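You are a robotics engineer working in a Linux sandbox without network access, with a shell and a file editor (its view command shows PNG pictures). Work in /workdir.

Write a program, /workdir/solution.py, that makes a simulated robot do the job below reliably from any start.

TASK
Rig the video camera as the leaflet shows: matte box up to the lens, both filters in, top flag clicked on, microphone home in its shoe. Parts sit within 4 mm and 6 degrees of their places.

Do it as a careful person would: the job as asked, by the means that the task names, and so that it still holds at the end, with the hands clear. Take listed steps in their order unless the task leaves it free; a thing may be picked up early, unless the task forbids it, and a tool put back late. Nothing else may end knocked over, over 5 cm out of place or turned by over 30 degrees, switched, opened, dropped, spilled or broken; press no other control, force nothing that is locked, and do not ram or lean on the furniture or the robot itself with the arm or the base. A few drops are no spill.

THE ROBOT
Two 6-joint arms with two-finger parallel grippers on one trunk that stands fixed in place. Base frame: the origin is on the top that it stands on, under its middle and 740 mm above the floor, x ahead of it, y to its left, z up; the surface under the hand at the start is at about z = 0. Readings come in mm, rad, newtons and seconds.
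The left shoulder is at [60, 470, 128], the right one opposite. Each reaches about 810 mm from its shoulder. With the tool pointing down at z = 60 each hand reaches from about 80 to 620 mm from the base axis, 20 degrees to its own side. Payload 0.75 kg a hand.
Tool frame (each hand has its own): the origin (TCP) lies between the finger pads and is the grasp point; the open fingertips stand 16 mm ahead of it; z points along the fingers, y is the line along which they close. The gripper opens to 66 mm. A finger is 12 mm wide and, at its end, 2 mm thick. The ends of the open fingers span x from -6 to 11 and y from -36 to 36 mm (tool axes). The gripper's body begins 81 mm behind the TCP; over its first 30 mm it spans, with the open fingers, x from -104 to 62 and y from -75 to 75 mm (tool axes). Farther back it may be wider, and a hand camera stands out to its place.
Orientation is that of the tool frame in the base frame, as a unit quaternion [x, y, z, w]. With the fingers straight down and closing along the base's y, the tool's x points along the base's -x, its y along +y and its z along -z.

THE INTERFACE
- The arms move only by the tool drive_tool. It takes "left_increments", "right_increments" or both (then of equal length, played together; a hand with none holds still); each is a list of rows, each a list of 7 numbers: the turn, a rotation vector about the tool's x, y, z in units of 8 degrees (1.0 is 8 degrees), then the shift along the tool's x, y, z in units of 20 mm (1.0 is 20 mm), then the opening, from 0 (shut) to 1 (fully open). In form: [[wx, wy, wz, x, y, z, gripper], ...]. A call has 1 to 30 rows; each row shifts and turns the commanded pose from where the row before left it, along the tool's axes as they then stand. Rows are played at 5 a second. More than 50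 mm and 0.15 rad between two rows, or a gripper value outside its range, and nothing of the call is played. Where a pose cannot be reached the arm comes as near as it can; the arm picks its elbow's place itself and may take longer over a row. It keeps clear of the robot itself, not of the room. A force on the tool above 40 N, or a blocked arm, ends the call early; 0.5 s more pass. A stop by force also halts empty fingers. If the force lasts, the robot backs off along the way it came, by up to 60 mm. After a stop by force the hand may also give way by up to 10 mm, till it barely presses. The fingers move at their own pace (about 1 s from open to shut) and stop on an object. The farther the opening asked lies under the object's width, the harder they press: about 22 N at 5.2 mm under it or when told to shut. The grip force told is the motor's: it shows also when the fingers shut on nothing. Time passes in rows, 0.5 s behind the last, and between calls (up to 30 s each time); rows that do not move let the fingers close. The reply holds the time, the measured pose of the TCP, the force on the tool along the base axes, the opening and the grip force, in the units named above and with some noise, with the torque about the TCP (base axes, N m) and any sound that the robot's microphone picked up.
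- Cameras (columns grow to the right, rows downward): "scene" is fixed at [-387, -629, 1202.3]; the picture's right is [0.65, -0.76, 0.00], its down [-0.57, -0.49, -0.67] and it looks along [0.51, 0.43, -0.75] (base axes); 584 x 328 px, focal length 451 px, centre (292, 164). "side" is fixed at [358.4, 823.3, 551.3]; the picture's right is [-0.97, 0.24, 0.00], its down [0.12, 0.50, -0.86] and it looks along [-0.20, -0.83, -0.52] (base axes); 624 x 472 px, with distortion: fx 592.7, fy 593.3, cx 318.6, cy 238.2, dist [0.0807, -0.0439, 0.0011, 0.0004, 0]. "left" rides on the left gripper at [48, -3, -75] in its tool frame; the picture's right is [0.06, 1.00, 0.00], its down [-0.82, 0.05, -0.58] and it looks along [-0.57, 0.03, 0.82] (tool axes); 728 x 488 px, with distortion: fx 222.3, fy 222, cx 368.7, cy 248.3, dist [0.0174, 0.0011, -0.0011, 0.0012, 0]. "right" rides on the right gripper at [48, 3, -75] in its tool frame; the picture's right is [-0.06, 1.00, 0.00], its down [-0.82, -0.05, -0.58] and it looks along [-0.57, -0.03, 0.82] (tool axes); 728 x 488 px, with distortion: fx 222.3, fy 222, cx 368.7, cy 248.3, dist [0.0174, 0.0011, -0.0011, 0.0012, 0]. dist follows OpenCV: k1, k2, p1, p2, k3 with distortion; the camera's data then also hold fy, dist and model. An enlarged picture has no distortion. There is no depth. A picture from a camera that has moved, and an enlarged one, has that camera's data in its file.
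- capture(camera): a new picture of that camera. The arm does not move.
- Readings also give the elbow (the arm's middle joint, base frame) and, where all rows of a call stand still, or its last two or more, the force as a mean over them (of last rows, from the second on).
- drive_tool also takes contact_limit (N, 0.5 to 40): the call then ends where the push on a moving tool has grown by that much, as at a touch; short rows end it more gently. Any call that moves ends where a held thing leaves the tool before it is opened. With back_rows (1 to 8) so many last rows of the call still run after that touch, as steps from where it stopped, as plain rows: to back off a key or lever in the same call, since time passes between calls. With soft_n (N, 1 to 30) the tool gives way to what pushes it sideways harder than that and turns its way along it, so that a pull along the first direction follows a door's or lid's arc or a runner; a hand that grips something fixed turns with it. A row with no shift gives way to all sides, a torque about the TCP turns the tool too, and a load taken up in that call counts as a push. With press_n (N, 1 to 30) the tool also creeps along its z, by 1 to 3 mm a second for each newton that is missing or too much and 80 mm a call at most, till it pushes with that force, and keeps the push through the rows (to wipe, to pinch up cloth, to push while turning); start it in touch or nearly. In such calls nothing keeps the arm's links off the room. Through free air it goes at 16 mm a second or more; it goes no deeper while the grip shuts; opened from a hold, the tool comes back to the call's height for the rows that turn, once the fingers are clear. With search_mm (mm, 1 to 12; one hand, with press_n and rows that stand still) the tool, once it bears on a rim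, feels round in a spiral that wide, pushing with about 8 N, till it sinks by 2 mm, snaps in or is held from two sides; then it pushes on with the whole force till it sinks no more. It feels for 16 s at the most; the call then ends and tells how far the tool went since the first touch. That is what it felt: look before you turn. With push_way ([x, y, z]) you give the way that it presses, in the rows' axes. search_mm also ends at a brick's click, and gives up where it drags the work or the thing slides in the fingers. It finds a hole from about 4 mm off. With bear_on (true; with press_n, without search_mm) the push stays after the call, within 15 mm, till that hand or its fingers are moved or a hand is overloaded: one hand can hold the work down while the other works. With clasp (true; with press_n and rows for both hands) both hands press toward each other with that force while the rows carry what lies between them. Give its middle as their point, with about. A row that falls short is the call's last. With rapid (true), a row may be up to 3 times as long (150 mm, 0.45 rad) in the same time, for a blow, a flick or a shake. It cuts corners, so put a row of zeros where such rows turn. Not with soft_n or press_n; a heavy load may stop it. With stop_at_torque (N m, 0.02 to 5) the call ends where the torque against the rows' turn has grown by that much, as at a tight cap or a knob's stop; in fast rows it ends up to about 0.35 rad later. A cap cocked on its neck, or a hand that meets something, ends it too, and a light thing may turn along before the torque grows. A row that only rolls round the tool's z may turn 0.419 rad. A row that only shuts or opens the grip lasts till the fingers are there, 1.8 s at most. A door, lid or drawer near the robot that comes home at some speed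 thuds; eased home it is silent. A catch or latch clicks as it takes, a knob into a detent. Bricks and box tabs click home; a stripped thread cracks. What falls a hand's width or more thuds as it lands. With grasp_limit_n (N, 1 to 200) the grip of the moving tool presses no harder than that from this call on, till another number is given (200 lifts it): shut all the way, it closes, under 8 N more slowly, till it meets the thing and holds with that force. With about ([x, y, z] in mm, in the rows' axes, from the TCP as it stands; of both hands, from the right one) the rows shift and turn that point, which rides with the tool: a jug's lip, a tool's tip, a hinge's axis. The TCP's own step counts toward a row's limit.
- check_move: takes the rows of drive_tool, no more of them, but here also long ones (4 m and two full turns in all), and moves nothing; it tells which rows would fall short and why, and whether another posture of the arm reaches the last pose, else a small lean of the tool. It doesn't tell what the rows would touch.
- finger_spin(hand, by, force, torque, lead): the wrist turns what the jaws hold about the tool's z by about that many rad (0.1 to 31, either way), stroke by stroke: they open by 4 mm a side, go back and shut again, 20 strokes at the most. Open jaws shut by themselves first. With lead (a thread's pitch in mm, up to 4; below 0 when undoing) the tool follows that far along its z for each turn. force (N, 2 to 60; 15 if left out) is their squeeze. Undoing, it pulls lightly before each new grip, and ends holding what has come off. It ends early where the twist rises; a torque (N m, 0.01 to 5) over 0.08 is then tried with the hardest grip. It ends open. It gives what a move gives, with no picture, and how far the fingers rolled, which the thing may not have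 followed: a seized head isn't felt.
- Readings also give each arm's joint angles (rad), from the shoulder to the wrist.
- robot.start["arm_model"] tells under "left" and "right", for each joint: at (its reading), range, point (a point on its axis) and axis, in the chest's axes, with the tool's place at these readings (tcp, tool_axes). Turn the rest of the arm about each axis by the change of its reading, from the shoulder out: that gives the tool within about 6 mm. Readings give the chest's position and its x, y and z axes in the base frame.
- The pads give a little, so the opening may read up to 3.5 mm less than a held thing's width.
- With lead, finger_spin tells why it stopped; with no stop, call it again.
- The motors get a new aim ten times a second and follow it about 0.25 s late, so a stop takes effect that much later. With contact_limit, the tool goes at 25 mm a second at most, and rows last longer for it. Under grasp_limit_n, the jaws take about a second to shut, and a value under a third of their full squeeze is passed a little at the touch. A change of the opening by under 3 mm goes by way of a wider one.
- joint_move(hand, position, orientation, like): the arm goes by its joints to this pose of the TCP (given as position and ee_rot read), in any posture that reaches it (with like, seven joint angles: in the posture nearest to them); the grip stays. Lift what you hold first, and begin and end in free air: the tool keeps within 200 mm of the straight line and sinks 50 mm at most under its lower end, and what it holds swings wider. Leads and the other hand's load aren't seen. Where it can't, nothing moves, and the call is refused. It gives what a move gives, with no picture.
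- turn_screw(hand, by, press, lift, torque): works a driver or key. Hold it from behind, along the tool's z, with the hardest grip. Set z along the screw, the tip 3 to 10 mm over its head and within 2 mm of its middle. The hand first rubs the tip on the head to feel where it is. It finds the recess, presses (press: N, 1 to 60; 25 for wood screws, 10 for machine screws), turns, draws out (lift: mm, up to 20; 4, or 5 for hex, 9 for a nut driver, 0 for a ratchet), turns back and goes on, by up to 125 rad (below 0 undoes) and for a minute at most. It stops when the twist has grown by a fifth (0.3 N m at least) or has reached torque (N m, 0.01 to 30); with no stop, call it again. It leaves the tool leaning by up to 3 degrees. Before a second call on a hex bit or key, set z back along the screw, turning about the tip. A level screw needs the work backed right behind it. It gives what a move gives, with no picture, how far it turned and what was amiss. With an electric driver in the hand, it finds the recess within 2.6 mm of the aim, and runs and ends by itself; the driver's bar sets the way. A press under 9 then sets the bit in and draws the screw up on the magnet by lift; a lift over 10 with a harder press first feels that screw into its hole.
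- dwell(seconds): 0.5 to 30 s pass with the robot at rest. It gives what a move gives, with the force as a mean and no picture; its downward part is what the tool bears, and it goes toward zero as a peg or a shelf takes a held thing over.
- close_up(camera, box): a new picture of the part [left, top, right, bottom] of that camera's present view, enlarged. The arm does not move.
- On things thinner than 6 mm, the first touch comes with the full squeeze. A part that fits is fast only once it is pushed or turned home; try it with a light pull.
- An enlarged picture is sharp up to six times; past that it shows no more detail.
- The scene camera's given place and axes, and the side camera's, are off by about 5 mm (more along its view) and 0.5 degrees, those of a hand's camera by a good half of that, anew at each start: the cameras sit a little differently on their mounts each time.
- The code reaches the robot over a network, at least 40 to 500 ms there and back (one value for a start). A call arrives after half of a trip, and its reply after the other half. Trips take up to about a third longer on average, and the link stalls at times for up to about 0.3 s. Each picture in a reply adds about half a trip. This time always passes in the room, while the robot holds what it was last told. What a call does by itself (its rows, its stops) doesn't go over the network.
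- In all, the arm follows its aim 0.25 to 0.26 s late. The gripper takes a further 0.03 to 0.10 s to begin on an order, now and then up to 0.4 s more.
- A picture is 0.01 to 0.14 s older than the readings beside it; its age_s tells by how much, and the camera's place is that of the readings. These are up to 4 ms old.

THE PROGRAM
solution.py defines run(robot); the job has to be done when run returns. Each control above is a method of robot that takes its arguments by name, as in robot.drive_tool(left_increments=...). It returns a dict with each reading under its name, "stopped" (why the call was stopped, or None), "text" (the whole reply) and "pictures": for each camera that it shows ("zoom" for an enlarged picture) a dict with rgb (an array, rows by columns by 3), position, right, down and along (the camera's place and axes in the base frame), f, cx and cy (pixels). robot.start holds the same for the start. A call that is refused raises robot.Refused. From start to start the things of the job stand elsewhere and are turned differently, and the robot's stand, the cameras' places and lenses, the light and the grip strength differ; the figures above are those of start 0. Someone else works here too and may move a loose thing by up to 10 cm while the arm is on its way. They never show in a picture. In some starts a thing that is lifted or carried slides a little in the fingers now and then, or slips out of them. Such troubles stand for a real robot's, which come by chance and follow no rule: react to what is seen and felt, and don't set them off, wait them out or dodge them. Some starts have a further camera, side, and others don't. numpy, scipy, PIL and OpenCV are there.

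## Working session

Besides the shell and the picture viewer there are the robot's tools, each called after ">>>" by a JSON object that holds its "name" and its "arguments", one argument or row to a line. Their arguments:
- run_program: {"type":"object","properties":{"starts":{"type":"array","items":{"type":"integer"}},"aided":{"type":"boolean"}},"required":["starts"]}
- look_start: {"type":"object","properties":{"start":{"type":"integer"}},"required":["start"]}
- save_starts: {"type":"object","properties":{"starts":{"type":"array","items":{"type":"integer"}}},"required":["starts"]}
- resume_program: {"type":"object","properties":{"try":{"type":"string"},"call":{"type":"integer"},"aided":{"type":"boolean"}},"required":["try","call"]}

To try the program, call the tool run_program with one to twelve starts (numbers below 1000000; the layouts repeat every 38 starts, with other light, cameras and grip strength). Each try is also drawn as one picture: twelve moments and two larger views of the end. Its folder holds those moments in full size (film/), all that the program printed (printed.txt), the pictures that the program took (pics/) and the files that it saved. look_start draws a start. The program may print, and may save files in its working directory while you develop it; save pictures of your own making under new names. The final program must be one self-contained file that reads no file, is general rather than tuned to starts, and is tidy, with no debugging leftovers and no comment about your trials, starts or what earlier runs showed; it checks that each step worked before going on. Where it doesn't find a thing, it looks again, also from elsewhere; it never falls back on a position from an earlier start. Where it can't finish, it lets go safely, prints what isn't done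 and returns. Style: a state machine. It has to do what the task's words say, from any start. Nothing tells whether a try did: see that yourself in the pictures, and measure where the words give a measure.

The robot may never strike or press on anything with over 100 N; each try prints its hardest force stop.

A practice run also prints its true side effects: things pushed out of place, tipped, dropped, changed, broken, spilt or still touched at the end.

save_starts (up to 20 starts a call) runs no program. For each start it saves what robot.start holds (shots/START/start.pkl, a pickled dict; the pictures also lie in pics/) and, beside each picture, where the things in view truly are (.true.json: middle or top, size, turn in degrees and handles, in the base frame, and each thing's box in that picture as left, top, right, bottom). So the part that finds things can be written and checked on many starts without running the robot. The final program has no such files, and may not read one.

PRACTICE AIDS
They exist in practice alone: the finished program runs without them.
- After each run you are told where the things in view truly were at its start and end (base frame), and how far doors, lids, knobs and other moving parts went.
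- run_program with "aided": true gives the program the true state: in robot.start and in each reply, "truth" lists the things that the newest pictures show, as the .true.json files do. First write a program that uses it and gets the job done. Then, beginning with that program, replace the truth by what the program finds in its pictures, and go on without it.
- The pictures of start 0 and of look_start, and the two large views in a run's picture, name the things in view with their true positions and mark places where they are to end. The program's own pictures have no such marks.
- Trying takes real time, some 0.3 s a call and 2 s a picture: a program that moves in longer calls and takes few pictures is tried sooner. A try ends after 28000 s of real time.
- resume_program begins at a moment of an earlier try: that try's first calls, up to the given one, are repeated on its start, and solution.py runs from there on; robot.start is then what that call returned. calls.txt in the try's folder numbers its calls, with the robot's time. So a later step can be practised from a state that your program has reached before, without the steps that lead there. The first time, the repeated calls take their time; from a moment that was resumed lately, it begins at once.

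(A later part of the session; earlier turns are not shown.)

```bash
cd /workdir; cat src/c_models.py src/d_image.py
```

```text
# ------------------------------------------------------------------ models
# Each thing's x points the way the lens does, and its origin lies under its middle.

def rig_shape():
    s = Shape()
    s.block((-125.1, 79.7), (-55, 55), (2, 13), 'steel', 1.4, 0.6)
    s.block((-100, -20.3), (-44.7, 44.7), (13, 55.3), 'black', 1.5)
    s.block((-85, -36), (-28, 28), (55.3, 79.5), 'steel', 1.2, 0.3)
    s.block((-110.35, -10.35), (-40, 40), (79.5, 167.9), 'grey', 4.9)
    s.turned((0, 0, 122.55), X, [(-10.35, 29.4), (57.8, 29.4), (59.05, 27.85)], 'black')
    s.ring((59.05, 0, 122.55), X, 23.05)
    s.ring((-25.1, -40, 146.7), -Y, 7.2)
    s.outline([(-102.5, -40, 113), (-42.3, -40, 113), (-42.3, -40, 155.6), (-102.5, -40, 155.6)], -Y)
    for side in (-1, 1):
        s.turned((0, 30.1 * side, 37.2), X, [(-20.3, 7.5), (122.85, 7.5), (125, 6)], 'steel')
        s.block((-77.4, -47.4), (10.6 * side, 13.45 * side), (167.9, 171.9), 'steel', 0.4)
        s.block((-75.4, -47.4), (7 * side, 13.45 * side), (171.9, 175), 'steel', 0.4)
    s.block((-47.4, -43.4), (-13.45, 13.45), (167.9, 175), 'steel', 0.4)
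    return s.done()


def box_shape():
    s = Shape()
    wide, slot, floor, top = 46, 37.9, 59.85, 141.85
    s.block((-27.95, 11.9), (-wide, wide), (0, 31.85), 'black')
    s.block((-25.9, -0.15), (-15.8, 15.8), (31.85, 54.9), 'black', 1.3)
    for side in (-1, 1):
        s.ring((-27.95, 30.1 * side, 15.85), -X, 7.9, weight=2)
        s.ring((11.9, 30.1 * side, 15.85), X, 7.9, weight=2)
        s.block((-28, 1.6), (slot * side, wide * side), (floor, top), 'black', 0.65)
        s.block((1.6, 28), (43.05 * side, wide * side), (57.9, 137), 'black', 0.65)
        s.block((-15.3, -11.1), (30.2 * side, slot * side), (floor, top), 'black', 0.65, 0.5)
        s.turned((17, 12 * side, 0), Z, [(top, 2.95), (148.85, 2.95), (150, 1.8)], 'steel')
    for xs in ((-28, -24.1), (-2.45, 1.6)):
        s.block(xs, (-slot, slot), (125.85, top), 'black', 0.65)
        s.block(xs, (-slot, slot), (floor, 75.9), 'black', 0.65)
        for side in (-1, 1):
            s.block(xs, (25 * side, slot * side), (75.9, 125.85), 'black', 0.65)
    s.block((-28, 1.6), (-wide, wide), (54.9, floor), 'black', 0.65)
    s.block((1.6, 28), (-wide, wide), (54.9, 57.9), 'black', 0.65)
    s.block((1.6, 28), (-wide, wide), (137, top), 'black', 0.65)
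    return s.done()


def filter_shape(colour, side):
    s = Shape()
    s.block((-4, 4), (-37, 37), (0, 12), colour, 1.15)
    s.block((-4, 4), (-37, 37), (67.9, 81.9), colour, 1.15)
    s.block((-4, 4), (-37, -28), (12, 67.9), colour, 1.15)
    s.block((-4, 4), (28, 37), (12, 67.9), colour, 1.15)
    s.block((-1, 1), (-28, 28), (12, 67.9), 'glass')
    s.block((-4, 4), (8 * side, 34.05 * side), (81.9, 106), colour, 2.1)
    return s.done()


def stand_shape():
    s = Shape()
    s.block((-55, 55), (-52, 52), (0, 29.9), 'wood')
    for x in (-24, 24):
        s.outline([(x - 5, -38.1, 29.9), (x + 5, -38.1, 29.9), (x + 5, 38.1, 29.9), (x - 5, 38.1, 29.9)], Z)
    return s.done()


def flag_shape():
    s = Shape()
    s.block((-35.5, -17.5), (-21, 21), (0, 15.9), 'grey')
    half = [(-17.5, 46.05), (28.7, 55.05), (32.3, 54.45), (34.9, 52.15), (35.8, 49.05)]
    s.plate([(x, -y) for x, y in half] + half[::-1], (0, 1.8), 'black')
    for y, (z, out) in itertools.product((-12.1, 12.1), ((0, -Z), (15.9, Z))):
        s.outline([(-30, y - 3.47, z), (-23, y - 3.47, z), (-23, y + 3.47, z), (-30, y + 3.47, z)], out, 2)
    return s.done()


def mic_shape():
    s = Shape()
    s.block((-6.1, 17.9), (-10, 10), (0, 3.4), 'black', 0.4)
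    s.block((-2.1, 13.85), (-5.95, 5.95), (3.4, 22), 'black', 0.6)
    s.turned((0, 0, 30), X, [(-39.35, 10.25), (-38.25, 11.5), (0.85, 11.5)], 'black')
    s.turned((0, 0, 30), X, [(0.85, 11.9), (3.9, 14), (34.85, 14), (41, 11)], 'orange')
    return s.done()


def leaflet_shape():
    s = Shape()
    face = np.array([(-210, -96, 1), (210, -96, 1), (210, 53, 265), (-210, 53, 265)])
    out = unit(np.cross(face[1] - face[0], face[2] - face[1]))
    s.hull([*face, *(face - 3 * out)], 'paper')
    s.hull([(x, y, z) for x in (-200, 200) for y, z in ((-90, 0), (96, 0), (20, 195))], 'paper')
    s.outline(face, out, 2)
    return s.done()


@functools.lru_cache(None)
def hand_shape(gap):
    """The gripper in its tool frame; its edges are those of the fingers that its own camera sees."""
    s = Shape()
    tip = [(-1.35, 0, 15), (8.25, 0, 15), (-1.35, 2.5, 15), (8.25, 2.5, 15)]
    knuckle = [(-22.7, 5.8, -45), (20.7, 5.8, -45), (-22.7, 27.5, -45), (20.7, 27.5, -45)]
    for side in (-1, 1):
        def placed(points):
            return (np.array(points) + [0, gap / 2, 0]) * [1, side, 1]
        s.hull(placed(tip + knuckle))
        s.hull(placed([*knuckle, *corners((-26, 26), (6, 40), (-42, -84))]))
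        for a, b in (((-1.35, 0, 15), (-22.7, 5.8, -45)), ((8.25, 0, 14.9), (-1.35, 0, 15)),
                     ((8.25, 2.55, 14.9), (15.5, 17.1, -20)), ((4.1, 2.6, -12), (7.85, 4.35, -30))):
            s.line(*placed([a, b]), unit([1, -0.5 * side, -1]), weight=2)
    for spans in (((-30, 25), (-75, 75), (-118, -84)), ((-38, 30), (-38, 38), (-225, -118)),
                  ((-114, -38), (-26, 26), (-165, -98)), ((25, 66), (-16, 16), (-105, -86))):
        s.hull(corners(*spans))
    return s.done()


def post_shape(*lengths):
    """Round bars, each given by its ends and its radius."""
    s = Shape()
    for a, b, radius in lengths:
        along = np.subtract(b, a)
        s.turned(a, unit(along), [(0, radius), (norm(along), radius)], 'black', 0)
    return s.done()


SHAPES = {'rig': rig_shape(), 'box': box_shape(), 'stand': stand_shape(), 'flag': flag_shape(), 'mic': mic_shape(),
          'red': filter_shape('red', -1), 'blue': filter_shape('blue', 1), 'leaflet': leaflet_shape()}
LIMB = post_shape((-35 * Z, 335 * Z, 48))
PEDESTAL = post_shape((-128 * Z, -115 * Z, 110), (-115 * Z, -45 * Z, 70), (-45 * Z, 20 * Z, 50))
TRUNK = post_shape((0 * Z, 60 * Z, 48), (60 * Z, 105 * Z, 38), ((-14, 0, 100), (-168, 0, 564), 22),
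                   ((-168, 0, 564), (-168, 0, 720), 22), ((-130, -50, 665), (-130, 50, 665), 35))

# Where each part belongs: on what, and where in the frame of that.
PLACES = {'box': ('rig', shift(87.05, 0, 21.35)),
          'red': ('box', shift(-19.65, 0, 59.85)),
          'blue': ('box', shift(-6.8, 0, 59.85)),
          'flag': ('box', shift(43.5, 0, 141.85)),
          'mic': ('rig', shift(-65.3, 0, 168.1))}
IN_STAND = {'red': shift(24, 0, 8), 'blue': shift(-24, 0, 8)}
TITLES = {'rig': 'video camera', 'box': 'matte box', 'red': 'red filter', 'blue': 'blue filter', 'flag': 'top flag',
          'mic': 'microphone', 'stand': 'filter stand', 'leaflet': 'leaflet'}


# ---------------------------------------------------------------- pictures

class Lens:
    """How a camera maps points to pixels."""

    def __init__(self, f, size=(600, 600), centre=(300, 300), dist=np.zeros(5)):
        self.width, self.height = size
        self.f, self.centre, self.dist = f * np.ones(2), np.array(centre, float), np.array(dist, float)

    def bend(self, xy):
        k1, k2, p1, p2, k3 = self.dist
        x, y = xy[..., 0], xy[..., 1]
        r2 = np.minimum(x * x + y * y, 4.5)
        radial = 1 + r2 * (k1 + r2 * (k2 + r2 * k3))
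        return np.stack([x * radial + 2 * p1 * x * y + p2 * (r2 + 2 * x * x),
                         y * radial + 2 * p2 * x * y + p1 * (r2 + 2 * y * y)], -1)

    def project(self, P):
        xy = np.clip(P[..., :2] / np.maximum(P[..., 2:], 1e-3), -50, 50)
        return (self.bend(xy) if self.dist.any() else xy) * self.f + self.centre

    def rays(self, uv):
        seen = (np.asarray(uv, float) - self.centre) / self.f
        xy = seen.copy()
        for _ in range(6):
            xy += seen - self.bend(xy)
        return np.concatenate([xy, np.ones_like(xy[..., :1])], -1)

    def inside(self, uv, margin=3):
        return ((uv >= margin) & (uv <= [self.width - 1 - margin, self.height - 1 - margin])).all(-1)


def tone(rgb):
    """Brightness on a scale that brings out edges in the dark."""
    return 60 * np.log(rgb + 40)


class Picture(Lens):
    """A picture with its edge finding."""

    BINS = 12

    def __init__(self, data):
        self.rgb = np.asarray(data['rgb'], np.float32)
        super().__init__([data['f'], data.get('fy', data['f'])], self.rgb.shape[1::-1],
                         (data['cx'] - 0.5, data['cy'] - 0.5), data.get('dist', np.zeros(5)))
        self.cache = {}

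    def edge_maps(self, slack):
        """For each direction, how near (on the scale of slack pixels) each place is to an edge that runs that way."""
        cell = 1 if slack < 3 else 2
        if ('ridges', cell) not in self.cache:
            self.cache['ridges', cell] = self.ridges(cell)
        if slack not in self.cache:
            strength, angle = self.cache['ridges', cell]
            maps = np.zeros((self.BINS,) + strength.shape, np.float32)
            for k in range(self.BINS):
                runs = abs((angle - np.pi * k / self.BINS + np.pi / 2) % np.pi - np.pi / 2) < 0.3
                for level in (1.0, 2.5):
                    far = cv2.distanceTransform(np.uint8(~(runs & (strength > level))), cv2.DIST_L2, 3)
                    maps[k] += 0.5 * np.exp(-0.5 * np.minimum(far * (cell / slack), 9) ** 2)
                maps[k] -= 0.7 * cv2.blur(maps[k], (int(12 * slack / cell) | 1,) * 2)
            maps[:, [0, -1]] = maps[:, :, [0, -1]] = 0.1
            self.cache[slack] = maps
        return self.cache[slack], cell

    def ridges(self, cell):
        smooth = cv2.GaussianBlur(tone(self.rgb), (0, 0), 0.5 + 0.5 * cell)[::cell, ::cell]
        gx, gy = (cv2.Scharr(smooth, cv2.CV_32F, *d) / 32 for d in ((1, 0), (0, 1)))
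        xx, yy, xy = (gx * gx).sum(2), (gy * gy).sum(2), (gx * gy).sum(2)
        size, angle = np.sqrt(xx + yy), 0.5 * np.arctan2(2 * xy, xx - yy)
        v, u = np.indices(size.shape, np.float32)
        crest = np.ones(size.shape, bool)
        for side in (1, -1):
            crest &= size >= cv2.remap(size, u + side * np.cos(angle), v + side * np.sin(angle), cv2.INTER_LINEAR)
        floor = cv2.medianBlur(np.uint8(np.minimum(size * 40, 255)), 21) / np.float32(40)
        return crest * size / (0.7 + 2.2 * np.minimum(floor, 1.5)), angle

    def closeness(self, uv, normal, slack):
        """Edge support for points uv (..., n, 2) whose edges have the given normals."""
        maps, cell = self.edge_maps(slack)
        k = np.rint(np.arctan2(normal[..., 1], normal[..., 0]) * self.BINS / np.pi).astype(int) % self.BINS
        u = np.clip(uv[..., 0] / cell + 0.5, 0, maps.shape[2] - 1).astype(int)
        v = np.clip(uv[..., 1] / cell + 0.5, 0, maps.shape[1] - 1).astype(int)
        return maps[k, v, u]

    def crossings(self, uv, normal, reach):
        """The three clearest edges across each point's normal: their distances in pixels and their clearness, 0 to 1."""
        steps = np.arange(-reach - 4, reach + 5)
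        tangent = normal[:, ::-1] * [1, -1]
        profile = 0
        for aside in (-2.4, -1.2, 0, 1.2, 2.4):
            at = np.float32((uv + aside * tangent)[:, None] + steps[:, None] * normal[:, None])
            profile = profile + cv2.remap(self.rgb, at, None, cv2.INTER_LINEAR, borderMode=cv2.BORDER_REPLICATE) / 5
        slope, contrast = (norm(2 * (p[:, 3:-1] - p[:, 1:-3]) + p[:, 4:] - p[:, :-4]) / 8 for p in (profile, tone(profile)))
        left, mid, right = slope[:, :-2], slope[:, 1:-1], slope[:, 2:]
        noise = 0.45 + 1.8 * np.minimum(np.percentile(contrast, 30, axis=1, keepdims=True), 0.8)
        size = np.where((mid >= left) & (mid > right) & (contrast[:, 1:-1] > noise), contrast[:, 1:-1], 0)
        where = steps[3:-3] + 0.5 * (right - left) / np.maximum(2 * mid - left - right, 1e-6)
        best = np.argsort(-size, 1)[:, :3]
        size, where = np.take_along_axis(size, best, 1), np.take_along_axis(where, best, 1)
        clear = np.clip((size / noise - 1) / 1.5, 0, 1) * np.sqrt(size / np.maximum(size[:, :1], 1e-6))
        return np.where(size > 0, where, 0), clear


class Sight:
    """The edge points of a shape as one picture should show them, with how they move as the shape does."""

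    def __init__(self, picture, shape, T, blockers=(), most=600, spacing=3.5):
        eye = inv(T)[:3, 3]
        P, rim, facing = shape.contour(eye)
        k, P, rim = np.flatnonzero(facing), P[facing], rim[facing]
        C = apply(T, P)
        uv = picture.project(C)
        run = picture.project(C + 0.1 * shape.rows[k, 3:6] @ T[:3, :3].T) - uv
        lot = (k * 0.618034) % 1 / np.clip(norm(run) * 10 * shape.STEP / spacing, 1e-6, 1.0)
        in_frame = picture.inside(uv) & (C[:, 2] > 20)
        keep = in_frame & (lot < 1)
        keep &= lot < 2.5 * most / max(keep.sum(), 1)
        keep[keep] = shape.unhidden(eye, k[keep], P[keep])
        open_to_view = keep.sum()
        for other, B, grow in blockers:
            keep[keep] = ~other.hides(inv(B)[:3, 3], apply(inv(B), C[keep] - (0.5 + grow) * unit(C[keep])), grow)
        self.share = keep.sum() / max(open_to_view, 1) * in_frame.sum() / max(len(k), 1)
        if keep.sum() > most:
            keep &= lot < np.sort(lot[keep])[most]
        self.index, self.points, self.rim, self.uv = k[keep], P[keep], rim[keep], uv[keep]
        self.normal = unit(run[keep])[:, ::-1] * [1, -1]
        self.scale = picture.f[0] / C[keep, 2]
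        self.weight = shape.rows[self.index, 11] * np.where(self.rim, 1.0, 0.5)
        self.blur = np.where(self.rim, 0.08, 0.1 + 0.5 * shape.rows[self.index, 10]) * self.scale
        edge = shape.rows[self.index, 13].astype(int)
        self.precision = self.weight / (0.3 + 0.5 * np.bincount(edge)[edge] * (0.04 + self.blur ** 2))
        slide = np.stack([picture.project(C[keep] + 0.01 * T[:3, i]) - self.uv for i in range(3)], -1) * 100
        self.flow = np.concatenate([slide, np.cross(self.points[:, None], slide)], -1)
        self.across = np.einsum('ni,nij->nj', self.normal, self.flow)

    def __len__(self):
        return len(self.uv)
```

```bash
cd /workdir; cat src/e_arm.py src/f_world.py src/g_vision.py
```

```text
# -------------------------------------------------------------------- arms

OTHER = {'left': 'right', 'right': 'left'}


class Setback(Exception):
    """A step did not work."""


class Arm:
    """Kinematics and joint-space motion of one arm; both arms count their angles the same way round."""

    GIVE = np.array([6.0, 3.4, 3.2, 15.0, 5.0, 20.0]) * 1e-3        # rad per N m
    FRICTION = np.array([4.2, 2.0, 6.5, 2.0, 2.5, 3.5]) * 1e-3      # rad
    LEVER = np.array([450, 500, 350, 200, 200, 50])
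    FULL_GAP = 66.0

    def __init__(self, robot, name):
        self.robot, self.name = robot, name
        model, used = robot.start['arm_model'][name], [0, 1, 3, 4, 5, 6]
        shoulder, elbow, wrist = np.array(model['point'])[[1, 3, 5]]
        self.shoulder = shoulder + np.round(robot.start['chest position'])
        self.upper, self.fore, self.tool = norm(elbow - shoulder), norm(wrist - elbow), norm(model['tcp'] - wrist)
        self.crook = model['at'][3] - np.arccos(unit(elbow - shoulder) @ unit(wrist - elbow))
        self.low, self.high = np.array(model['range'])[used].T + [[0.1], [-0.1]]
        self.low[2], self.low[4] = self.crook + 0.3, 0.2
        self.q = np.zeros(6)
        self.heard = []
        self.take(robot.start)
        self.aim, self.opening, self.aim_known = self.reading, self.gap, False
        self.learnt = np.zeros((6, 2))
        self.learnt_doubt = np.tile(np.diag([2e-3, 1.2e-3]) ** 2, (6, 1, 1))

    def frames(self, q):
        """The tool's pose, and each joint's axis with a point on it."""
        waist = rot(q[0] * Z)
        elbow = self.shoulder + self.upper * waist @ rot((q[1] + self.crook) * Y) @ Z
        fore = waist @ rot((q[1] + q[2]) * Y) @ rot(q[3] * Z)
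        wrist = elbow + self.fore * fore[:, 2]
        R = fore @ rot(q[4] * Y) @ rot(q[5] * Z)
        axes = np.array([Z, waist[:, 1], waist[:, 1], fore[:, 2], fore[:, 1], R[:, 2]])
        points = np.array([self.shoulder, self.shoulder, elbow, wrist, wrist, wrist])
        return pose(R, wrist + self.tool * R[:, 2]), axes, points

    def forward(self, q):
        return self.frames(q)[0]

    def inverse(self, T):
        w = T[:3, 3] - self.tool * T[:3, 2] - self.shoulder
        bend = np.arccos(np.clip((w @ w - self.upper ** 2 - self.fore ** 2) / (2 * self.upper * self.fore), -1, 1))
        lean = np.arctan2(np.hypot(w[0], w[1]), w[2])
        lean -= np.arctan2(self.fore * np.sin(bend), self.upper + self.fore * np.cos(bend))
        waist = np.arctan2(w[1], w[0])
        R = (rot(waist * Z) @ rot((lean + bend) * Y)).T @ T[:3, :3]
        return np.array([waist, lean - self.crook, bend + self.crook, np.arctan2(R[1, 2], R[0, 2]),
                         np.arccos(np.clip(R[2, 2], -1, 1)), np.arctan2(R[2, 1], -R[2, 0])])

    def leeway(self, q):
        """How far the joints stay from the ends of their useful range."""
        return min((q - self.low).min(), (self.high - q).min())

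    def take(self, reply):
        self.note(pose(Rotation.from_quat(reply[self.name + '_ee_rot']).as_matrix(), reply[self.name + '_position']))
        self.gap = reply[self.name + '_finger_gap']
        self.force = np.array(reply.get(self.name + '_mean force', reply[self.name + '_wrist_force']))
        self.heard += [sound for sound in ('click', 'thud') if sound in reply['text'].lower()]

    def note(self, reading):
        self.reading, self.q = reading, self.inverse(reading)

    def play(self, aims, **options):
        """Sends one row for each set of joint angles; tells why the robot stopped early, if it did."""
        rows = []
        for q in aims:
            T = self.forward(q)
            step, self.aim = offset(inv(self.aim) @ T), T
            rows.append([*(step[3:] / (8 * DEG)).tolist(), *(step[:3] / 20).tolist(),
                         float(np.clip(self.opening / self.FULL_GAP, 0, 1))])
        for first in range(0, len(rows), 30):
            reply = self.robot.drive_tool(**{self.name + '_increments': rows[first:first + 30]}, **options)
            self.take(reply)
            if reply['stopped']:
                self.aim, self.aim_known = self.forward(self.aim_for(self.q)), False
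                return reply['stopped']
        return None

    def anchor(self):
        """Rows count from the commanded pose, which only a move to a given pose makes known. Needs free air."""
        T = self.forward(self.aim_for(self.q))
        try:
            self.take(self.robot.joint_move(hand=self.name, position=T[:3, 3].tolist(),
                                            orientation=Rotation.from_matrix(T[:3, :3]).as_quat().tolist()))
        except self.robot.Refused:
            return
        self.aim, self.aim_known = T, True

    def aim_for(self, q, way=0.0, push=np.zeros(3)):
        """The command that brings the joints to q against weight and friction, with that push at the tool."""
        T, axes, points = self.frames(q)
        torque = np.cross(axes, T[:3, 3] - points) @ push / 1000
        for last, at, weight in ((2, points[1:3].mean(0), 7.8), (3, points[2:4].mean(0), 7.4), (6, apply(T, (-15, 0, -120)), 6.9)):
            torque[:last] += np.cross(axes, at - points)[:last, 2] * weight / 1000
        friction = self.FRICTION + self.learnt[:, 1]
        friction[1] += 1.3e-3 * abs(torque[1])
        return q + self.GIVE * torque + self.learnt[:, 0] + way * friction

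    def grip(self, opening, **options):
        self.opening = opening
        self.play([self.aim_for(self.q)] * 5, **options)

    def between(self, a, b, mm, angle):
        """Joint angles from a to b, in steps of the tool no longer than given."""
        poses = [self.forward(a + s * (b - a)) for s in np.linspace(0, 1, 7)]
        steps = np.array([offset(inv(A) @ B) for A, B in zip(poses, poses[1:])])
        n = int(np.ceil(6 * max(norm(steps[:, :3]).max() / mm, norm(steps[:, 3:]).max() / angle) + 1e-9))
        return [a + (b - a) * k / n for k in range(1, n + 1)]

    def travel(self, stations, pace=30.0):
        """Goes through the stations, starting and stopping gently."""
        if not self.aim_known:
            self.anchor()
        aims, a = [], self.q
        for b in stations:
            n = len(self.between(a, b, pace, pace * 0.0045)) + 2
            speed = np.minimum(np.minimum(np.arange(1, n + 1), np.arange(n, 0, -1)), 3)
            aims += [self.aim_for(a + s * (b - a)) for s in np.cumsum(speed) / speed.sum()]
            a = b
        stopped = self.play(aims + aims[-1:])
        if stopped:
            raise Setback(f'the {self.name} arm was stopped on its way ({stopped})')

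    def creep(self, stations, pace=3.0, free=True, push=np.zeros(3)):
        """Moves finely: each joint is aimed ahead by what its friction takes, and relaxed at the end.

        In free air the result also refines what is known of each joint's sag and friction.
        """
        aims, a, way = [], self.q, np.zeros(6)
        for b in stations:
            turned = np.where(abs(b - a) * self.LEVER > 0.05, np.sign(b - a), way)
            steps = ([a] if (turned != way)[:3].any() else []) + self.between(a, b, pace, pace * 0.008)
            aims += [self.aim_for(q, turned, push) for q in steps]
            a, way = b, turned
        stopped = self.play(aims + aims[-1:] * 2 + [self.aim_for(a)])
        for j in np.flatnonzero(way) if free and not stopped else ():
            row, doubt = np.array([1, way[j]]), self.learnt_doubt[j]
            doubt += np.diag([5e-4, 2.5e-4]) ** 2
            gain = doubt @ row / (row @ doubt @ row + 2e-3 ** 2)
            doubt -= np.outer(gain, row @ doubt)
            self.learnt[j] += gain * np.clip(a[j] - self.q[j], -8e-3, 8e-3)
        return stopped


# ---------------------------------------------------------------- estimate

class Fit:
    """The pose T of a shape in a camera's frame that best matches a picture's edges, near a guess."""

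    def __init__(self, picture, shape, guess, covariance, blockers):
        self.picture, self.shape, self.guess, self.blockers = picture, shape, guess, blockers
        self.stiffness = np.linalg.inv(covariance)
        self.T, self.quality, self.count, self.surprise, self.information = guess, 0.0, 0, 0.0, np.zeros((6, 6))
        self.merit = -np.inf
        for start in self.candidates(guess, np.linalg.cholesky(covariance)):
            self.refine(start)

    def candidates(self, T, root):
        """A few rough poses, from a random search that narrows step by step."""
        sight = Sight(self.picture, self.shape, T, self.blockers, most=220)
        self.count = len(sight)
        if len(sight) < 12:
            return []
        random = np.random.default_rng(0)
        flow = sight.flow @ root
        power, modes = np.linalg.eigh(np.einsum('nik,nil->kl', flow, flow) / len(sight))
        pixels = np.sqrt(np.maximum(power, 1e-9))
        flow = np.float32(flow @ modes).reshape(-1, 6).T
        z = random.normal(size=(3000 if pixels[-1] > 8 else 600, 6)) * np.where(pixels > 0.7, 1.3, 0.5)
        z[0] = 0
        wide = pixels[-1] > 20
        for slack in [s for s in (16, 8, 4, 2) if s <= max(2, pixels[-1]) and not (wide and s == 2)]:
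            for _ in range(3):
                uv = sight.uv + (z @ flow).reshape(len(z), -1, 2)
                score = self.picture.closeness(uv, sight.normal, slack) @ sight.weight / sight.weight.sum()
                z = z[np.argsort(0.003 * (z * z).sum(1) - score)]
                leaders = z[distinct(z[:300] * pixels, 0.8 * slack, 14)]
                jitter = random.normal(size=(36 * len(leaders), 6)) * np.minimum(0.6, 0.5 * slack / pixels)
                z = np.vstack([leaders, np.repeat(leaders, 36, 0) + jitter])
        poses = [T @ nudge(root @ modes @ leader) for leader in leaders[distinct(leaders * pixels, 3, 3)]]
        if wide:
            narrow = root @ modes * np.minimum(0.8, 7 / pixels)
            return [closer for rough in poses[:2] for closer in self.candidates(rough, narrow)[:2]]
        return poses

    def refine(self, T):
        for width in (3.0, 1.8, 1.2):
            sight = Sight(self.picture, self.shape, T, self.blockers)
            if len(sight) < 12:
                return
            where, clear = self.picture.crossings(sight.uv, sight.normal, int(2 * width) + 3)
            n, J = np.arange(len(sight)), sight.across
            gone, step = offset(inv(self.guess) @ T), np.zeros(6)
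            for _ in range(4):
                agree = clear * np.exp(-0.5 * ((where - (J @ step)[:, None]) / np.hypot(width, sight.blur)[:, None]) ** 2)
                pick = agree.argmax(1)
                weight = agree[n, pick] * sight.precision
                information = J.T @ (J * weight[:, None])
                step = np.linalg.solve(information + self.stiffness, J.T @ (weight * where[n, pick]) - self.stiffness @ gone)
            T = T @ nudge(step)
        quality = agree[n, pick] @ sight.weight / sight.weight.sum()
        surprise = (gone + step) @ self.stiffness @ (gone + step)
        merit = quality - 0.002 * surprise - 2 / len(sight)
        if merit > self.merit:
            self.T, self.quality, self.count, self.surprise, self.merit = T, quality, len(sight), surprise, merit
            self.information = information


def distinct(points, apart, most):
    """The numbers of the first points that each lie that far from all earlier chosen ones."""
    chosen, free = [], np.ones(len(points), bool)
    while free.any() and len(chosen) < most:
        chosen.append(free.argmax())
        free &= norm(points - points[chosen[-1]]) > apart
    return chosen


def seen_from(C, blockers):
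    back = inv(C)
    return [(shape, back @ T, grow) for shape, T, grow in blockers]


class World:
    """One Kalman filter over the poses of things and cameras and the errors of the arms' readings."""

    OFFSET = np.array([1.2, 0.8, 1.0, 4.0, 2.0, 2.0]) * DEG
    PLAY = np.array([0.06, 0.06, 0.08, 0.25, 0.15, 0.25]) * DEG
    SAG = np.array([0.4, 0.5, 0.4]) * DEG
    FOOTING = np.array([3.0, 3.0, 1.5])

    def __init__(self, arms):
        self.arms = arms
        self.value, self.slot, self.parent, self.P = {}, {}, {}, np.zeros((0, 0))
        self.posture = {hand: arm.q for hand, arm in arms.items()}
        for hand in arms:
            self.put(hand, np.zeros(18), np.r_[self.OFFSET, self.PLAY, self.SAG, self.FOOTING])

    def put(self, name, value, spread, parent=None):
        if name not in self.slot:
            self.slot[name] = len(self.P) + np.arange(len(spread))
            self.P = np.pad(self.P, (0, len(spread)))
        k = self.slot[name]
        self.P[k, :] = self.P[:, k] = 0
        self.P[k, k] = np.square(spread)
        self.value[name], self.parent[name] = value, parent

    def forget(self, name):
        self.value.pop(name, None)
        self.parent.pop(name, None)

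    def loosen(self, name, spread, about=np.eye(4)):
        """Allows that a thing has moved by so much in the frame `about`, which is given in its own."""
        root = adjoint(about) * spread
        self.P[np.ix_(self.slot[name], self.slot[name])] += root @ root.T

    def attach(self, name, parent):
        T, G = self.relation(name, parent)
        F = np.eye(len(self.P))
        F[self.slot[name]] = G
        self.P = F @ self.P @ F.T
        self.value[name], self.parent[name] = T, parent

    def things(self):
        return [name for name in SHAPES if name in self.value]

    def rides_on(self, name, carrier):
        return name is not None and (name == carrier or self.rides_on(self.parent.get(name), carrier))

    def follow_arms(self):
        """The play in the joints changes as they move."""
        for hand, arm in self.arms.items():
            keep = np.exp(-0.02 - abs(arm.q - self.posture[hand]).max() / 0.25)
            self.posture[hand] = arm.q
            k = self.slot[hand][6:12]
            self.value[hand][6:12] *= keep
            self.P[k, :] *= keep
            self.P[:, k] *= keep
            self.P[k, k] += (1 - keep ** 2) * self.PLAY ** 2

    @staticmethod
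    def joint_errors(q):
        """How the true joint angles differ from those read, per unit of each error term."""
        upper, fore, tool = np.sin([q[1] + 0.2, q[1] + q[2], q[1] + q[2] + q[4] * np.cos(q[3])])
        sag = np.zeros((6, 3))
        sag[[1, 2, 4], [0, 1, 2]] = 0.7 * upper + 0.5 * fore + 0.1 * tool - 0.6, fore + 0.2 * tool - 0.9, tool
        return np.c_[np.eye(6), np.eye(6), sag, np.zeros((6, 3))]

    def hand_frames(self, hand, q):
        T, axes, points = self.arms[hand].frames(q + self.joint_errors(q) @ self.value[hand])
        footing = self.value[hand][15:]
        return shift(*footing) @ T, axes, points + footing

    def joints_for(self, hand, T):
        """The joint readings at which the hand truly has the pose T."""
        q = self.arms[hand].inverse(shift(*-self.value[hand][15:]) @ T)
        return q - self.joint_errors(q - self.value[hand][:6]) @ self.value[hand]

    def locate(self, name):
        """A frame's pose, and how it moves, in its own axes, with the filter's state."""
        if name is None:
            return np.eye(4), np.zeros((6, len(self.P)))
        if name in self.arms:
            q = self.arms[name].q
            T, axes, points = self.hand_frames(name, q)
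            own = np.r_[np.cross(points, axes).T, axes.T] @ self.joint_errors(q)
            own[:3, 15:] = np.eye(3)
            J = np.zeros((6, len(self.P)))
            J[:, self.slot[name]] = adjoint(inv(T)) @ own
            return T, J
        T, J = self.locate(self.parent[name])
        J = adjoint(inv(self.value[name])) @ J
        J[:, self.slot[name]] += np.eye(6)
        return T @ self.value[name], J

    def relation(self, name, frame):
        (A, JA), (B, JB) = self.locate(name), self.locate(frame)
        T = inv(B) @ A
        return T, JA - adjoint(inv(T)) @ JB

    def where(self, name, frame=None):
        return self.relation(name, frame)[0]

    def doubt(self, name, frame, point=(0, 0, 0)):
        """Standard deviations of a thing's pose in a frame, taken at one of its points."""
        G = adjoint(shift(*-np.array(point, float))) @ self.relation(name, frame)[1]
        return np.sqrt(np.maximum(np.diag(G @ self.P @ G.T), 0))

    def covariance(self, name, frame):
        G = self.relation(name, frame)[1]
        return G @ self.P @ G.T + np.diag(spread6(0.01, 0.005) ** 2)

    def correct(self, name, frame, T, information):
        """Takes in that the thing has the pose T in the frame, with the given information matrix."""
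        moved = np.zeros(len(self.P))
        for _ in range(3):
            now, G = self.relation(name, frame)
            gain = self.P @ G.T @ information @ np.linalg.inv(np.eye(6) + G @ self.P @ G.T @ information)
            step = gain @ (offset(inv(now) @ T) + G @ moved) - moved
            moved += step
            for key, value in self.value.items():
                d = step[self.slot[key]]
                self.value[key] = value + d if key in self.arms else value @ nudge(d)
        self.P = self.P - gain @ G @ self.P
        self.P = (self.P + self.P.T) / 2

    def limbs(self, hand, q):
        shoulder, elbow, wrist = self.hand_frames(hand, q)[2][1:4]
        found = [(PEDESTAL, shift(*shoulder))]
        for a, b in ((shoulder, elbow), (elbow, wrist)):
            u, v = spokes(unit(b - a), 4)[:2]
            found.append((LIMB, pose(np.c_[u, v, unit(b - a)], a)))
        return found

    def shape(self, name):
        return hand_shape(round(self.arms[name].gap)) if name in self.arms else SHAPES[name]

    def blockers(self, name, camera, absent=None):
        """All that may stand between a camera and a thing: shapes, poses and margins."""
        found = [(TRUNK, np.eye(4), 6.0)]
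        for hand in sorted(set(self.arms) - {absent}):
            found += [(shape, T, 6.0) for shape, T in self.limbs(hand, self.arms[hand].q)]
            if hand != name:
                found.append((self.shape(hand), self.where(hand), 0.7 if camera == hand else 2.0))
        return found + [(SHAPES[other], self.where(other), 0.0 if other in ('stand', 'box') else 0.3)
                        for other in self.things() if other != name]

    def fit(self, picture, eye, name, extra=0.0):
        shape = self.shape(name)
        slack = adjoint(shift(*shape.middle)) * (spread6(0.5, 0.4) + extra)
        covariance = 2 * self.covariance(name, eye) + slack @ slack.T
        blockers = seen_from(self.where(eye), self.blockers(name, self.parent[eye]))
        return Fit(picture, shape, self.where(name, eye), covariance, blockers)

    def absorb(self, fit, eye, name):
        """Takes a fit in, less the pull of its guess, and with no more trust than the models deserve."""
        H = fit.information + 1e-4 * fit.stiffness
        gone = offset(inv(fit.guess) @ fit.T)
        T = fit.T @ nudge(np.linalg.solve(H + 0.3 * fit.stiffness, fit.stiffness @ gone))
        middle = fit.shape.middle
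        root = np.c_[adjoint(shift(*middle)) * spread6(0.08, 0.05), np.r_[0.003 * (inv(T)[:3, 3] - middle), 0, 0, 0]]
        self.correct(name, eye, T, np.linalg.inv(np.linalg.inv(H) + root @ root.T))


# ------------------------------------------------------------------ vision

def camera_pose(data):
    u, _, v = np.linalg.svd(np.c_[data['right'], data['down'], data['along']])
    return pose(u @ v, data['position'])


def eye_of(camera):
    return camera + ' eye'


class Vision:
    """Takes pictures and feeds what they show to the estimate."""

    def __init__(self, robot, world):
        self.robot, self.world = robot, world
        self.lens, self.mount = {}, {}
        for camera, data in robot.start['pictures'].items():
            self.lens[camera] = Picture(data)
            if camera in world.arms:
                self.mount[camera] = inv(world.arms[camera].reading) @ camera_pose(data)
                world.put(eye_of(camera), self.mount[camera], spread6((1.6, 1.6, 2.9), 0.3), camera)
                self.match(self.lens[camera], camera, camera)
            else:
                world.put(eye_of(camera), camera_pose(data), spread6((4, 4, 8), 0.45))
        self.fixed = [camera for camera in self.lens if camera not in self.mount]

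    def shoot(self, camera, points=None):
        """A new picture, enlarged to the given points of the base frame; None if they are out of view."""
        lens = self.lens[camera]
        if points is None:
            data = self.robot.capture(camera=camera)['pictures'][camera]
        else:
            C = apply(inv(self.world.where(eye_of(camera))), points)
            full = np.array([lens.width, lens.height])
            uv = np.clip(lens.project(C[C[:, 2] > 10]), 0, full)
            if not len(uv) or np.ptp(uv, axis=0).min() < 3:
                return None
            size = full * np.clip((np.ptp(uv, axis=0) + 14) / full, 1 / 6, 0.99).max()
            low = np.clip((uv.min(0) + uv.max(0) - size) / 2, 0.5, full - size - 0.5)
            data = self.robot.close_up(camera=camera, box=np.r_[low, low + size].round(1).tolist())['pictures']['zoom']
        if camera in self.mount:
            self.world.arms[camera].note(camera_pose(data) @ inv(self.mount[camera]))
        self.world.follow_arms()
        return Picture(data)

    def match(self, picture, camera, name):
        fit = self.world.fit(picture, eye_of(camera), name)
        if fit.quality < 0.45 or fit.count < 25:
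            return False
        self.world.absorb(fit, eye_of(camera), name)
        return True

    def look(self, camera, names, points=None):
        """Looks at the things, or at these points of them; tells which were seen."""
        if points is None:
            points = np.vstack([apply(self.world.where(name), SHAPES[name].points) for name in names])
        picture = self.shoot(camera, points)
        return [name for name in names if picture and self.match(picture, camera, name)]
```

```bash
cd /workdir; cat src/h_plan.py src/j_hands.py
```

```text
# ---------------------------------------------------------------- planning

def separation(a, A, b, B, enough):
    """About how far apart two placed shapes are, if it is less than `enough`."""
    T = inv(B) @ A
    if -b.depth(apply(T, [a.middle]))[0] - a.reach > enough or -a.depth(apply(inv(T), [b.middle]))[0] - b.reach > enough:
        return enough
    return min(enough, -b.depth(apply(T, a.skin)).max(), -a.depth(apply(inv(T), b.skin)).max())


class Room:
    """The space that one arm, with what it carries, can move in."""

    AMPLE = 28.0

    def __init__(self, world, hand, gap=None, ignore=(), load=None, alone=False, reserved=()):
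        self.world, self.hand, self.arm = world, hand, world.arms[hand]
        self.carried = [(hand_shape(round(self.arm.gap if gap is None else gap)), np.eye(4))]
        self.carried += self.load(hand) if load is None else load
        self.fixed = [(TRUNK, np.eye(4), 12.0)]
        self.fixed += [(SHAPES[name], world.where(name), 8.0 if name == 'leaflet' else 0.0) for name in world.things()
                       if name not in ignore and not any(world.rides_on(name, h) for h in world.arms)]
        other = OTHER[hand]
        for q in [] if alone else [world.arms[other].q, *reserved]:
            T = world.hand_frames(other, q)[0]
            self.fixed += [(shape, B, 15.0) for shape, B in world.limbs(other, q) + [(world.shape(other), T)]]
            self.fixed += [(shape, T @ B, 0.0) for shape, B in self.load(other)]

    def load(self, hand):
        return [(SHAPES[name], self.world.where(name, hand)) for name in self.world.things()
                if self.world.rides_on(name, hand)]

    def clearance(self, q, floor=0.0):
        T = self.world.hand_frames(self.hand, q)[0]
        pedestal, upper, fore = self.world.limbs(self.hand, q)
        carried = [(shape, T @ B) for shape, B in self.carried]
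        least = self.AMPLE
        for shape, A in carried:
            least = min(least, apply(A, shape.points)[:, 2].min() - floor)
            for own in (pedestal, upper):
                least = separation(shape, A, *own, least)
        for shape, A in carried + [upper, fore]:
            for other, B, margin in self.fixed:
                least = separation(shape, A, other, B, least + margin) - margin
        return least

    def raised(self, q, up, back):
        """The posture with the wrist higher and drawn in, and the tool as it was if the wrist allows."""
        T, _, points = self.arm.frames(q)
        wrist = points[3] - self.arm.shoulder
        out = norm(wrist[:2])
        moved = np.r_[wrist[:2] * max(out - back, min(out, 230)) / out, min(wrist[2] + up, 470)]
        moved[:2] *= min(1, np.sqrt(580 ** 2 - moved[2] ** 2) / norm(moved[:2]))
        return np.clip(self.arm.inverse(shift(*(moved - wrist)) @ T), self.arm.low, self.arm.high)

    def route(self, goal, thorough=True):
        """Stations of a free way from where the arm is to the goal, or None."""
        a = self.arm.q
        nodes = np.array([a, goal] + [self.raised(a + s * (goal - a), up, back)
                                      for s in (0, 0.5, 1) for up in (40, 110, 220) for back in (0, 110, 300)])
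        stations = self.link(nodes, self.AMPLE - 3)
        if stations is None and thorough:
            more = np.repeat(nodes[:2], 20, 0) + np.random.default_rng(0).normal(0, 0.25, (40, 6))
            more = [q for q in np.clip(more, self.arm.low, self.arm.high) if self.clearance(q) > 14]
            stations = self.link(np.array([*nodes, *more]), 12)
        return stations

    def link(self, nodes, berth):
        """The shortest way from the first node to the second, by any of the others, that keeps that berth."""
        ends = np.array([self.clearance(q) for q in nodes[:2]])

        def free(i, j):
            for q in self.arm.between(nodes[i], nodes[j], 22, 0.15):
                needed = (ends - 3 + 0.1 * norm((q - nodes[:2]) * Arm.LEVER)).min()
                if self.clearance(q) < min(needed, berth):
                    return False
            return True

        cost, checked = cdist(nodes * Arm.LEVER, nodes * Arm.LEVER) + 60, set()
        for _ in range(4 * len(nodes)):
            before = dijkstra(cost, indices=1, return_predecessors=True)[1]
            path = [0]
            while before[path[-1]] >= 0:
                path.append(before[path[-1]])
            if len(path) == 1:
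                break
            for leg in zip(path, path[1:]):
                if leg not in checked and not free(*leg):
                    cost[leg] = cost[leg[::-1]] = 0
                    break
                checked.add(leg)
            else:
                return nodes[path[1:]]
        return None

    def viewpoints(self, spot, distances, heights=(15, 30, 50, 75)):
        """Postures in which the hand's camera has the spot in its free view, each with the camera's pose."""
        mount = self.world.where(eye_of(self.hand), self.hand)
        for distance, height, bearing, dip in itertools.product(distances, heights, range(0, 360, 15), (3, 20, 52)):
            R = rot(bearing * DEG * Z) @ rot((90 + height + dip) * DEG * Y)
            ray = rot(bearing * DEG * Z) @ rot(height * DEG * Y) @ X
            T = pose(R, spot - distance * ray - R @ mount[:3, 3])
            q = self.world.joints_for(self.hand, T)
            if self.arm.leeway(q) > 0.03 and abs(q[3]) < 2:
                yield q, T @ mount


# ------------------------------------------------------------------- parts

TIP = np.array([3.5, 0, 15])


def holds(tip, closing, leans):
    """Tool poses from above with the fingertips at `tip`, leaning about the line along which they close."""
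    frames = [rot(lean * DEG * closing) @ np.c_[np.cross(Z, side * closing), side * closing, -Z]
              for lean in leans for side in (1, -1)]
    return [pose(R, tip - R @ TIP) for R in frames]


class Part:
    """How a part is held, and along which of its axes and how far it slides into its place."""

    def __init__(self, width, opening, grips, way, slide, lift, nose):
        self.width, self.opening, self.grips = width, opening, grips
        self.way, self.slide, self.lift, self.nose = way, slide, lift, np.array(nose, float)


LEANS = range(-56, 57, 4)
PARTS = {'box': Part(55.8, 66, holds((0, 0, 131.5), X, LEANS), -X, 65.6, 40, [(-27.8, -30, 15.75), (-27.8, 30, 15.75)]),
         'red': Part(26, 42, holds((0, -21, 93), Y, LEANS), -Z, 81.5, 40, [(0, -37, 0), (0, 37, 0)]),
         'blue': Part(26, 42, holds((0, 21, 93), Y, LEANS), -Z, 81.5, 40, [(0, -37, 0), (0, 37, 0)]),
         'flag': Part(41.8, 58, holds((-26.6, 0, 4), Y, LEANS), -Z, 8, 40, [(-26.6, -12, 0), (-26.6, 12, 0)]),
         'mic': Part(23.1, 46, holds((-9, 0, 20), Y, LEANS), X, 29.9, 40, [(17.3, -9.8, 1.7), (17.3, 9.8, 1.7)])}


class Hands:
    """Motions of the two hands, guided by the estimate."""

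    def __init__(self, world, vision):
        self.world, self.vision, self.arms = world, vision, world.arms

    def goto(self, hand, q, **room):
        stations = Room(self.world, hand, **room).route(q)
        if stations is None:
            raise Setback(f'no free way for the {hand} arm')
        self.arms[hand].travel(stations)

    def rest_posture(self, hand):
        arm = self.arms[hand]
        inward = -0.35 * np.sign(arm.shoulder[1])
        return arm.inverse(shift(*arm.shoulder) @ turn(inward * Z) @ pose(rot(np.pi * Y), (200, 0, 170)))

    def park(self, hand):
        if abs(self.arms[hand].q - self.rest_posture(hand)).max() > 0.05:
            self.goto(hand, self.rest_posture(hand))

    def stations(self, hand, poses):
        found, A = [], self.world.where(hand)
        for B in poses:
            step = offset(inv(A) @ B)
            n = int(max(norm(step[:3]) / 10, norm(step[3:]) / 0.08)) + 1
            found += [self.world.joints_for(hand, A @ nudge(step * k / n)) for k in range(1, n + 1)]
            A = B
        return found

    def glide(self, hand, *poses, **manner):
        """Moves the hand along straight lines through the poses."""
        return self.arms[hand].creep(self.stations(hand, poses), **manner)

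    def trim(self, hand, goal, frame, tolerance, tries=5):
        """Nudges the fewest joints till a frame that rides with the hand is within the tolerances of its goal."""
        arm = self.arms[hand]
        for _ in range(tries):
            T, axes, points = self.world.hand_frames(hand, arm.q)
            miss = offset(inv(T @ frame) @ goal @ frame) / tolerance
            if abs(miss).max() < 1:
                return
            J = adjoint(inv(T @ frame)) @ np.r_[np.cross(points, axes).T, axes.T] / tolerance[:, None]
            steps = [np.linalg.solve((J * used).T @ (J * used) + np.eye(6) / 0.03 ** 2, (J * used).T @ miss)
                     for used in corners(*[(0, 1)] * 6)[1:]]
            arm.creep([arm.q + min(steps, key=lambda step: norm(miss - J @ step) ** 2 + 0.5 * np.count_nonzero(step))])

    def home(self, name, out=0.0):
        """A part's place on the rig, or so far short of it."""
        host, place = PLACES[name]
        return self.world.where(host) @ place @ shift(*(-out * PARTS[name].way))

    def choose_grip(self, name):
        part, world, choices = PARTS[name], self.world, []
        for hand, arm in self.arms.items():
            room = Room(world, hand, part.opening, [name], alone=True)
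            for G in part.grips:
                poses = [world.where(name), self.home(name), shift(z=part.lift) @ world.where(name), self.home(name, part.slide + 8)]
                qs = [world.joints_for(hand, T @ G) for T in poses]
                leeway = min(arm.leeway(q) for q in qs)
                if leeway > 0:
                    clear = min(room.clearance(q, -10) for q in qs[:2])
                    choices.append((min(leeway, 0.25) + 0.05 * min(clear, 7) - 0.2 * np.arccos(-G[2, 2]), hand, G, leeway, clear))
        if not choices:
            raise Setback(f'the {TITLES[name]} is out of reach')
        return max(choices, key=lambda choice: choice[0])[1:]

    def watch(self, hand, name, T, reserved):
        """Brings a free hand to where its camera best adds to what the other sees of a part at T and its place."""
        world, part, host, holder = self.world, PARTS[name], PLACES[name][0], OTHER[hand]
        nose, across = apply(T, part.nose.mean(0)), T[:3, :3] @ spokes(part.way, 4)[:2].T
        scene = [(SHAPES[thing], world.where(thing), world.blockers(thing, holder, hand)) for thing in (name, host)]

        def knowledge(C):
            ray = nose - C[:3, 3]
            covariance = np.outer(ray, ray) * 0.005 ** 2
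            for shape, B, blockers in scene:
                lens = Lens(5 * norm(ray), centre=300 - 5 * norm(ray) * Lens(1, centre=(0, 0)).project(apply(inv(C), nose)))
                sight = Sight(lens, shape, inv(C) @ B, seen_from(C, blockers), most=150, spacing=14)
                J = sight.across @ adjoint(inv(B) @ shift(*nose)) / sight.scale[:, None] / (0.4 + 0.002 * norm(ray))
                covariance += np.linalg.inv(J.T @ (J * sight.weight[:, None]) + np.diag(spread6(2, 0.4) ** -2))[:3, :3]
                covariance += np.eye(3) / (1 + len(sight))
            return np.linalg.inv(covariance)

        known = 0.3 * knowledge(world.where(eye_of(holder)))
        room = Room(world, hand, reserved=reserved)
        views = [(np.trace(across.T @ np.linalg.inv(known + knowledge(C)) @ across), q)
                 for q, C in room.viewpoints(nose, (140, 190, 250))]
        for _, q in sorted(views, key=lambda view: view[0]):
            stations = room.route(q) if room.clearance(q) > 20 else None
            if stations is not None:
                self.arms[hand].travel(stations)
                return True
        return False
```

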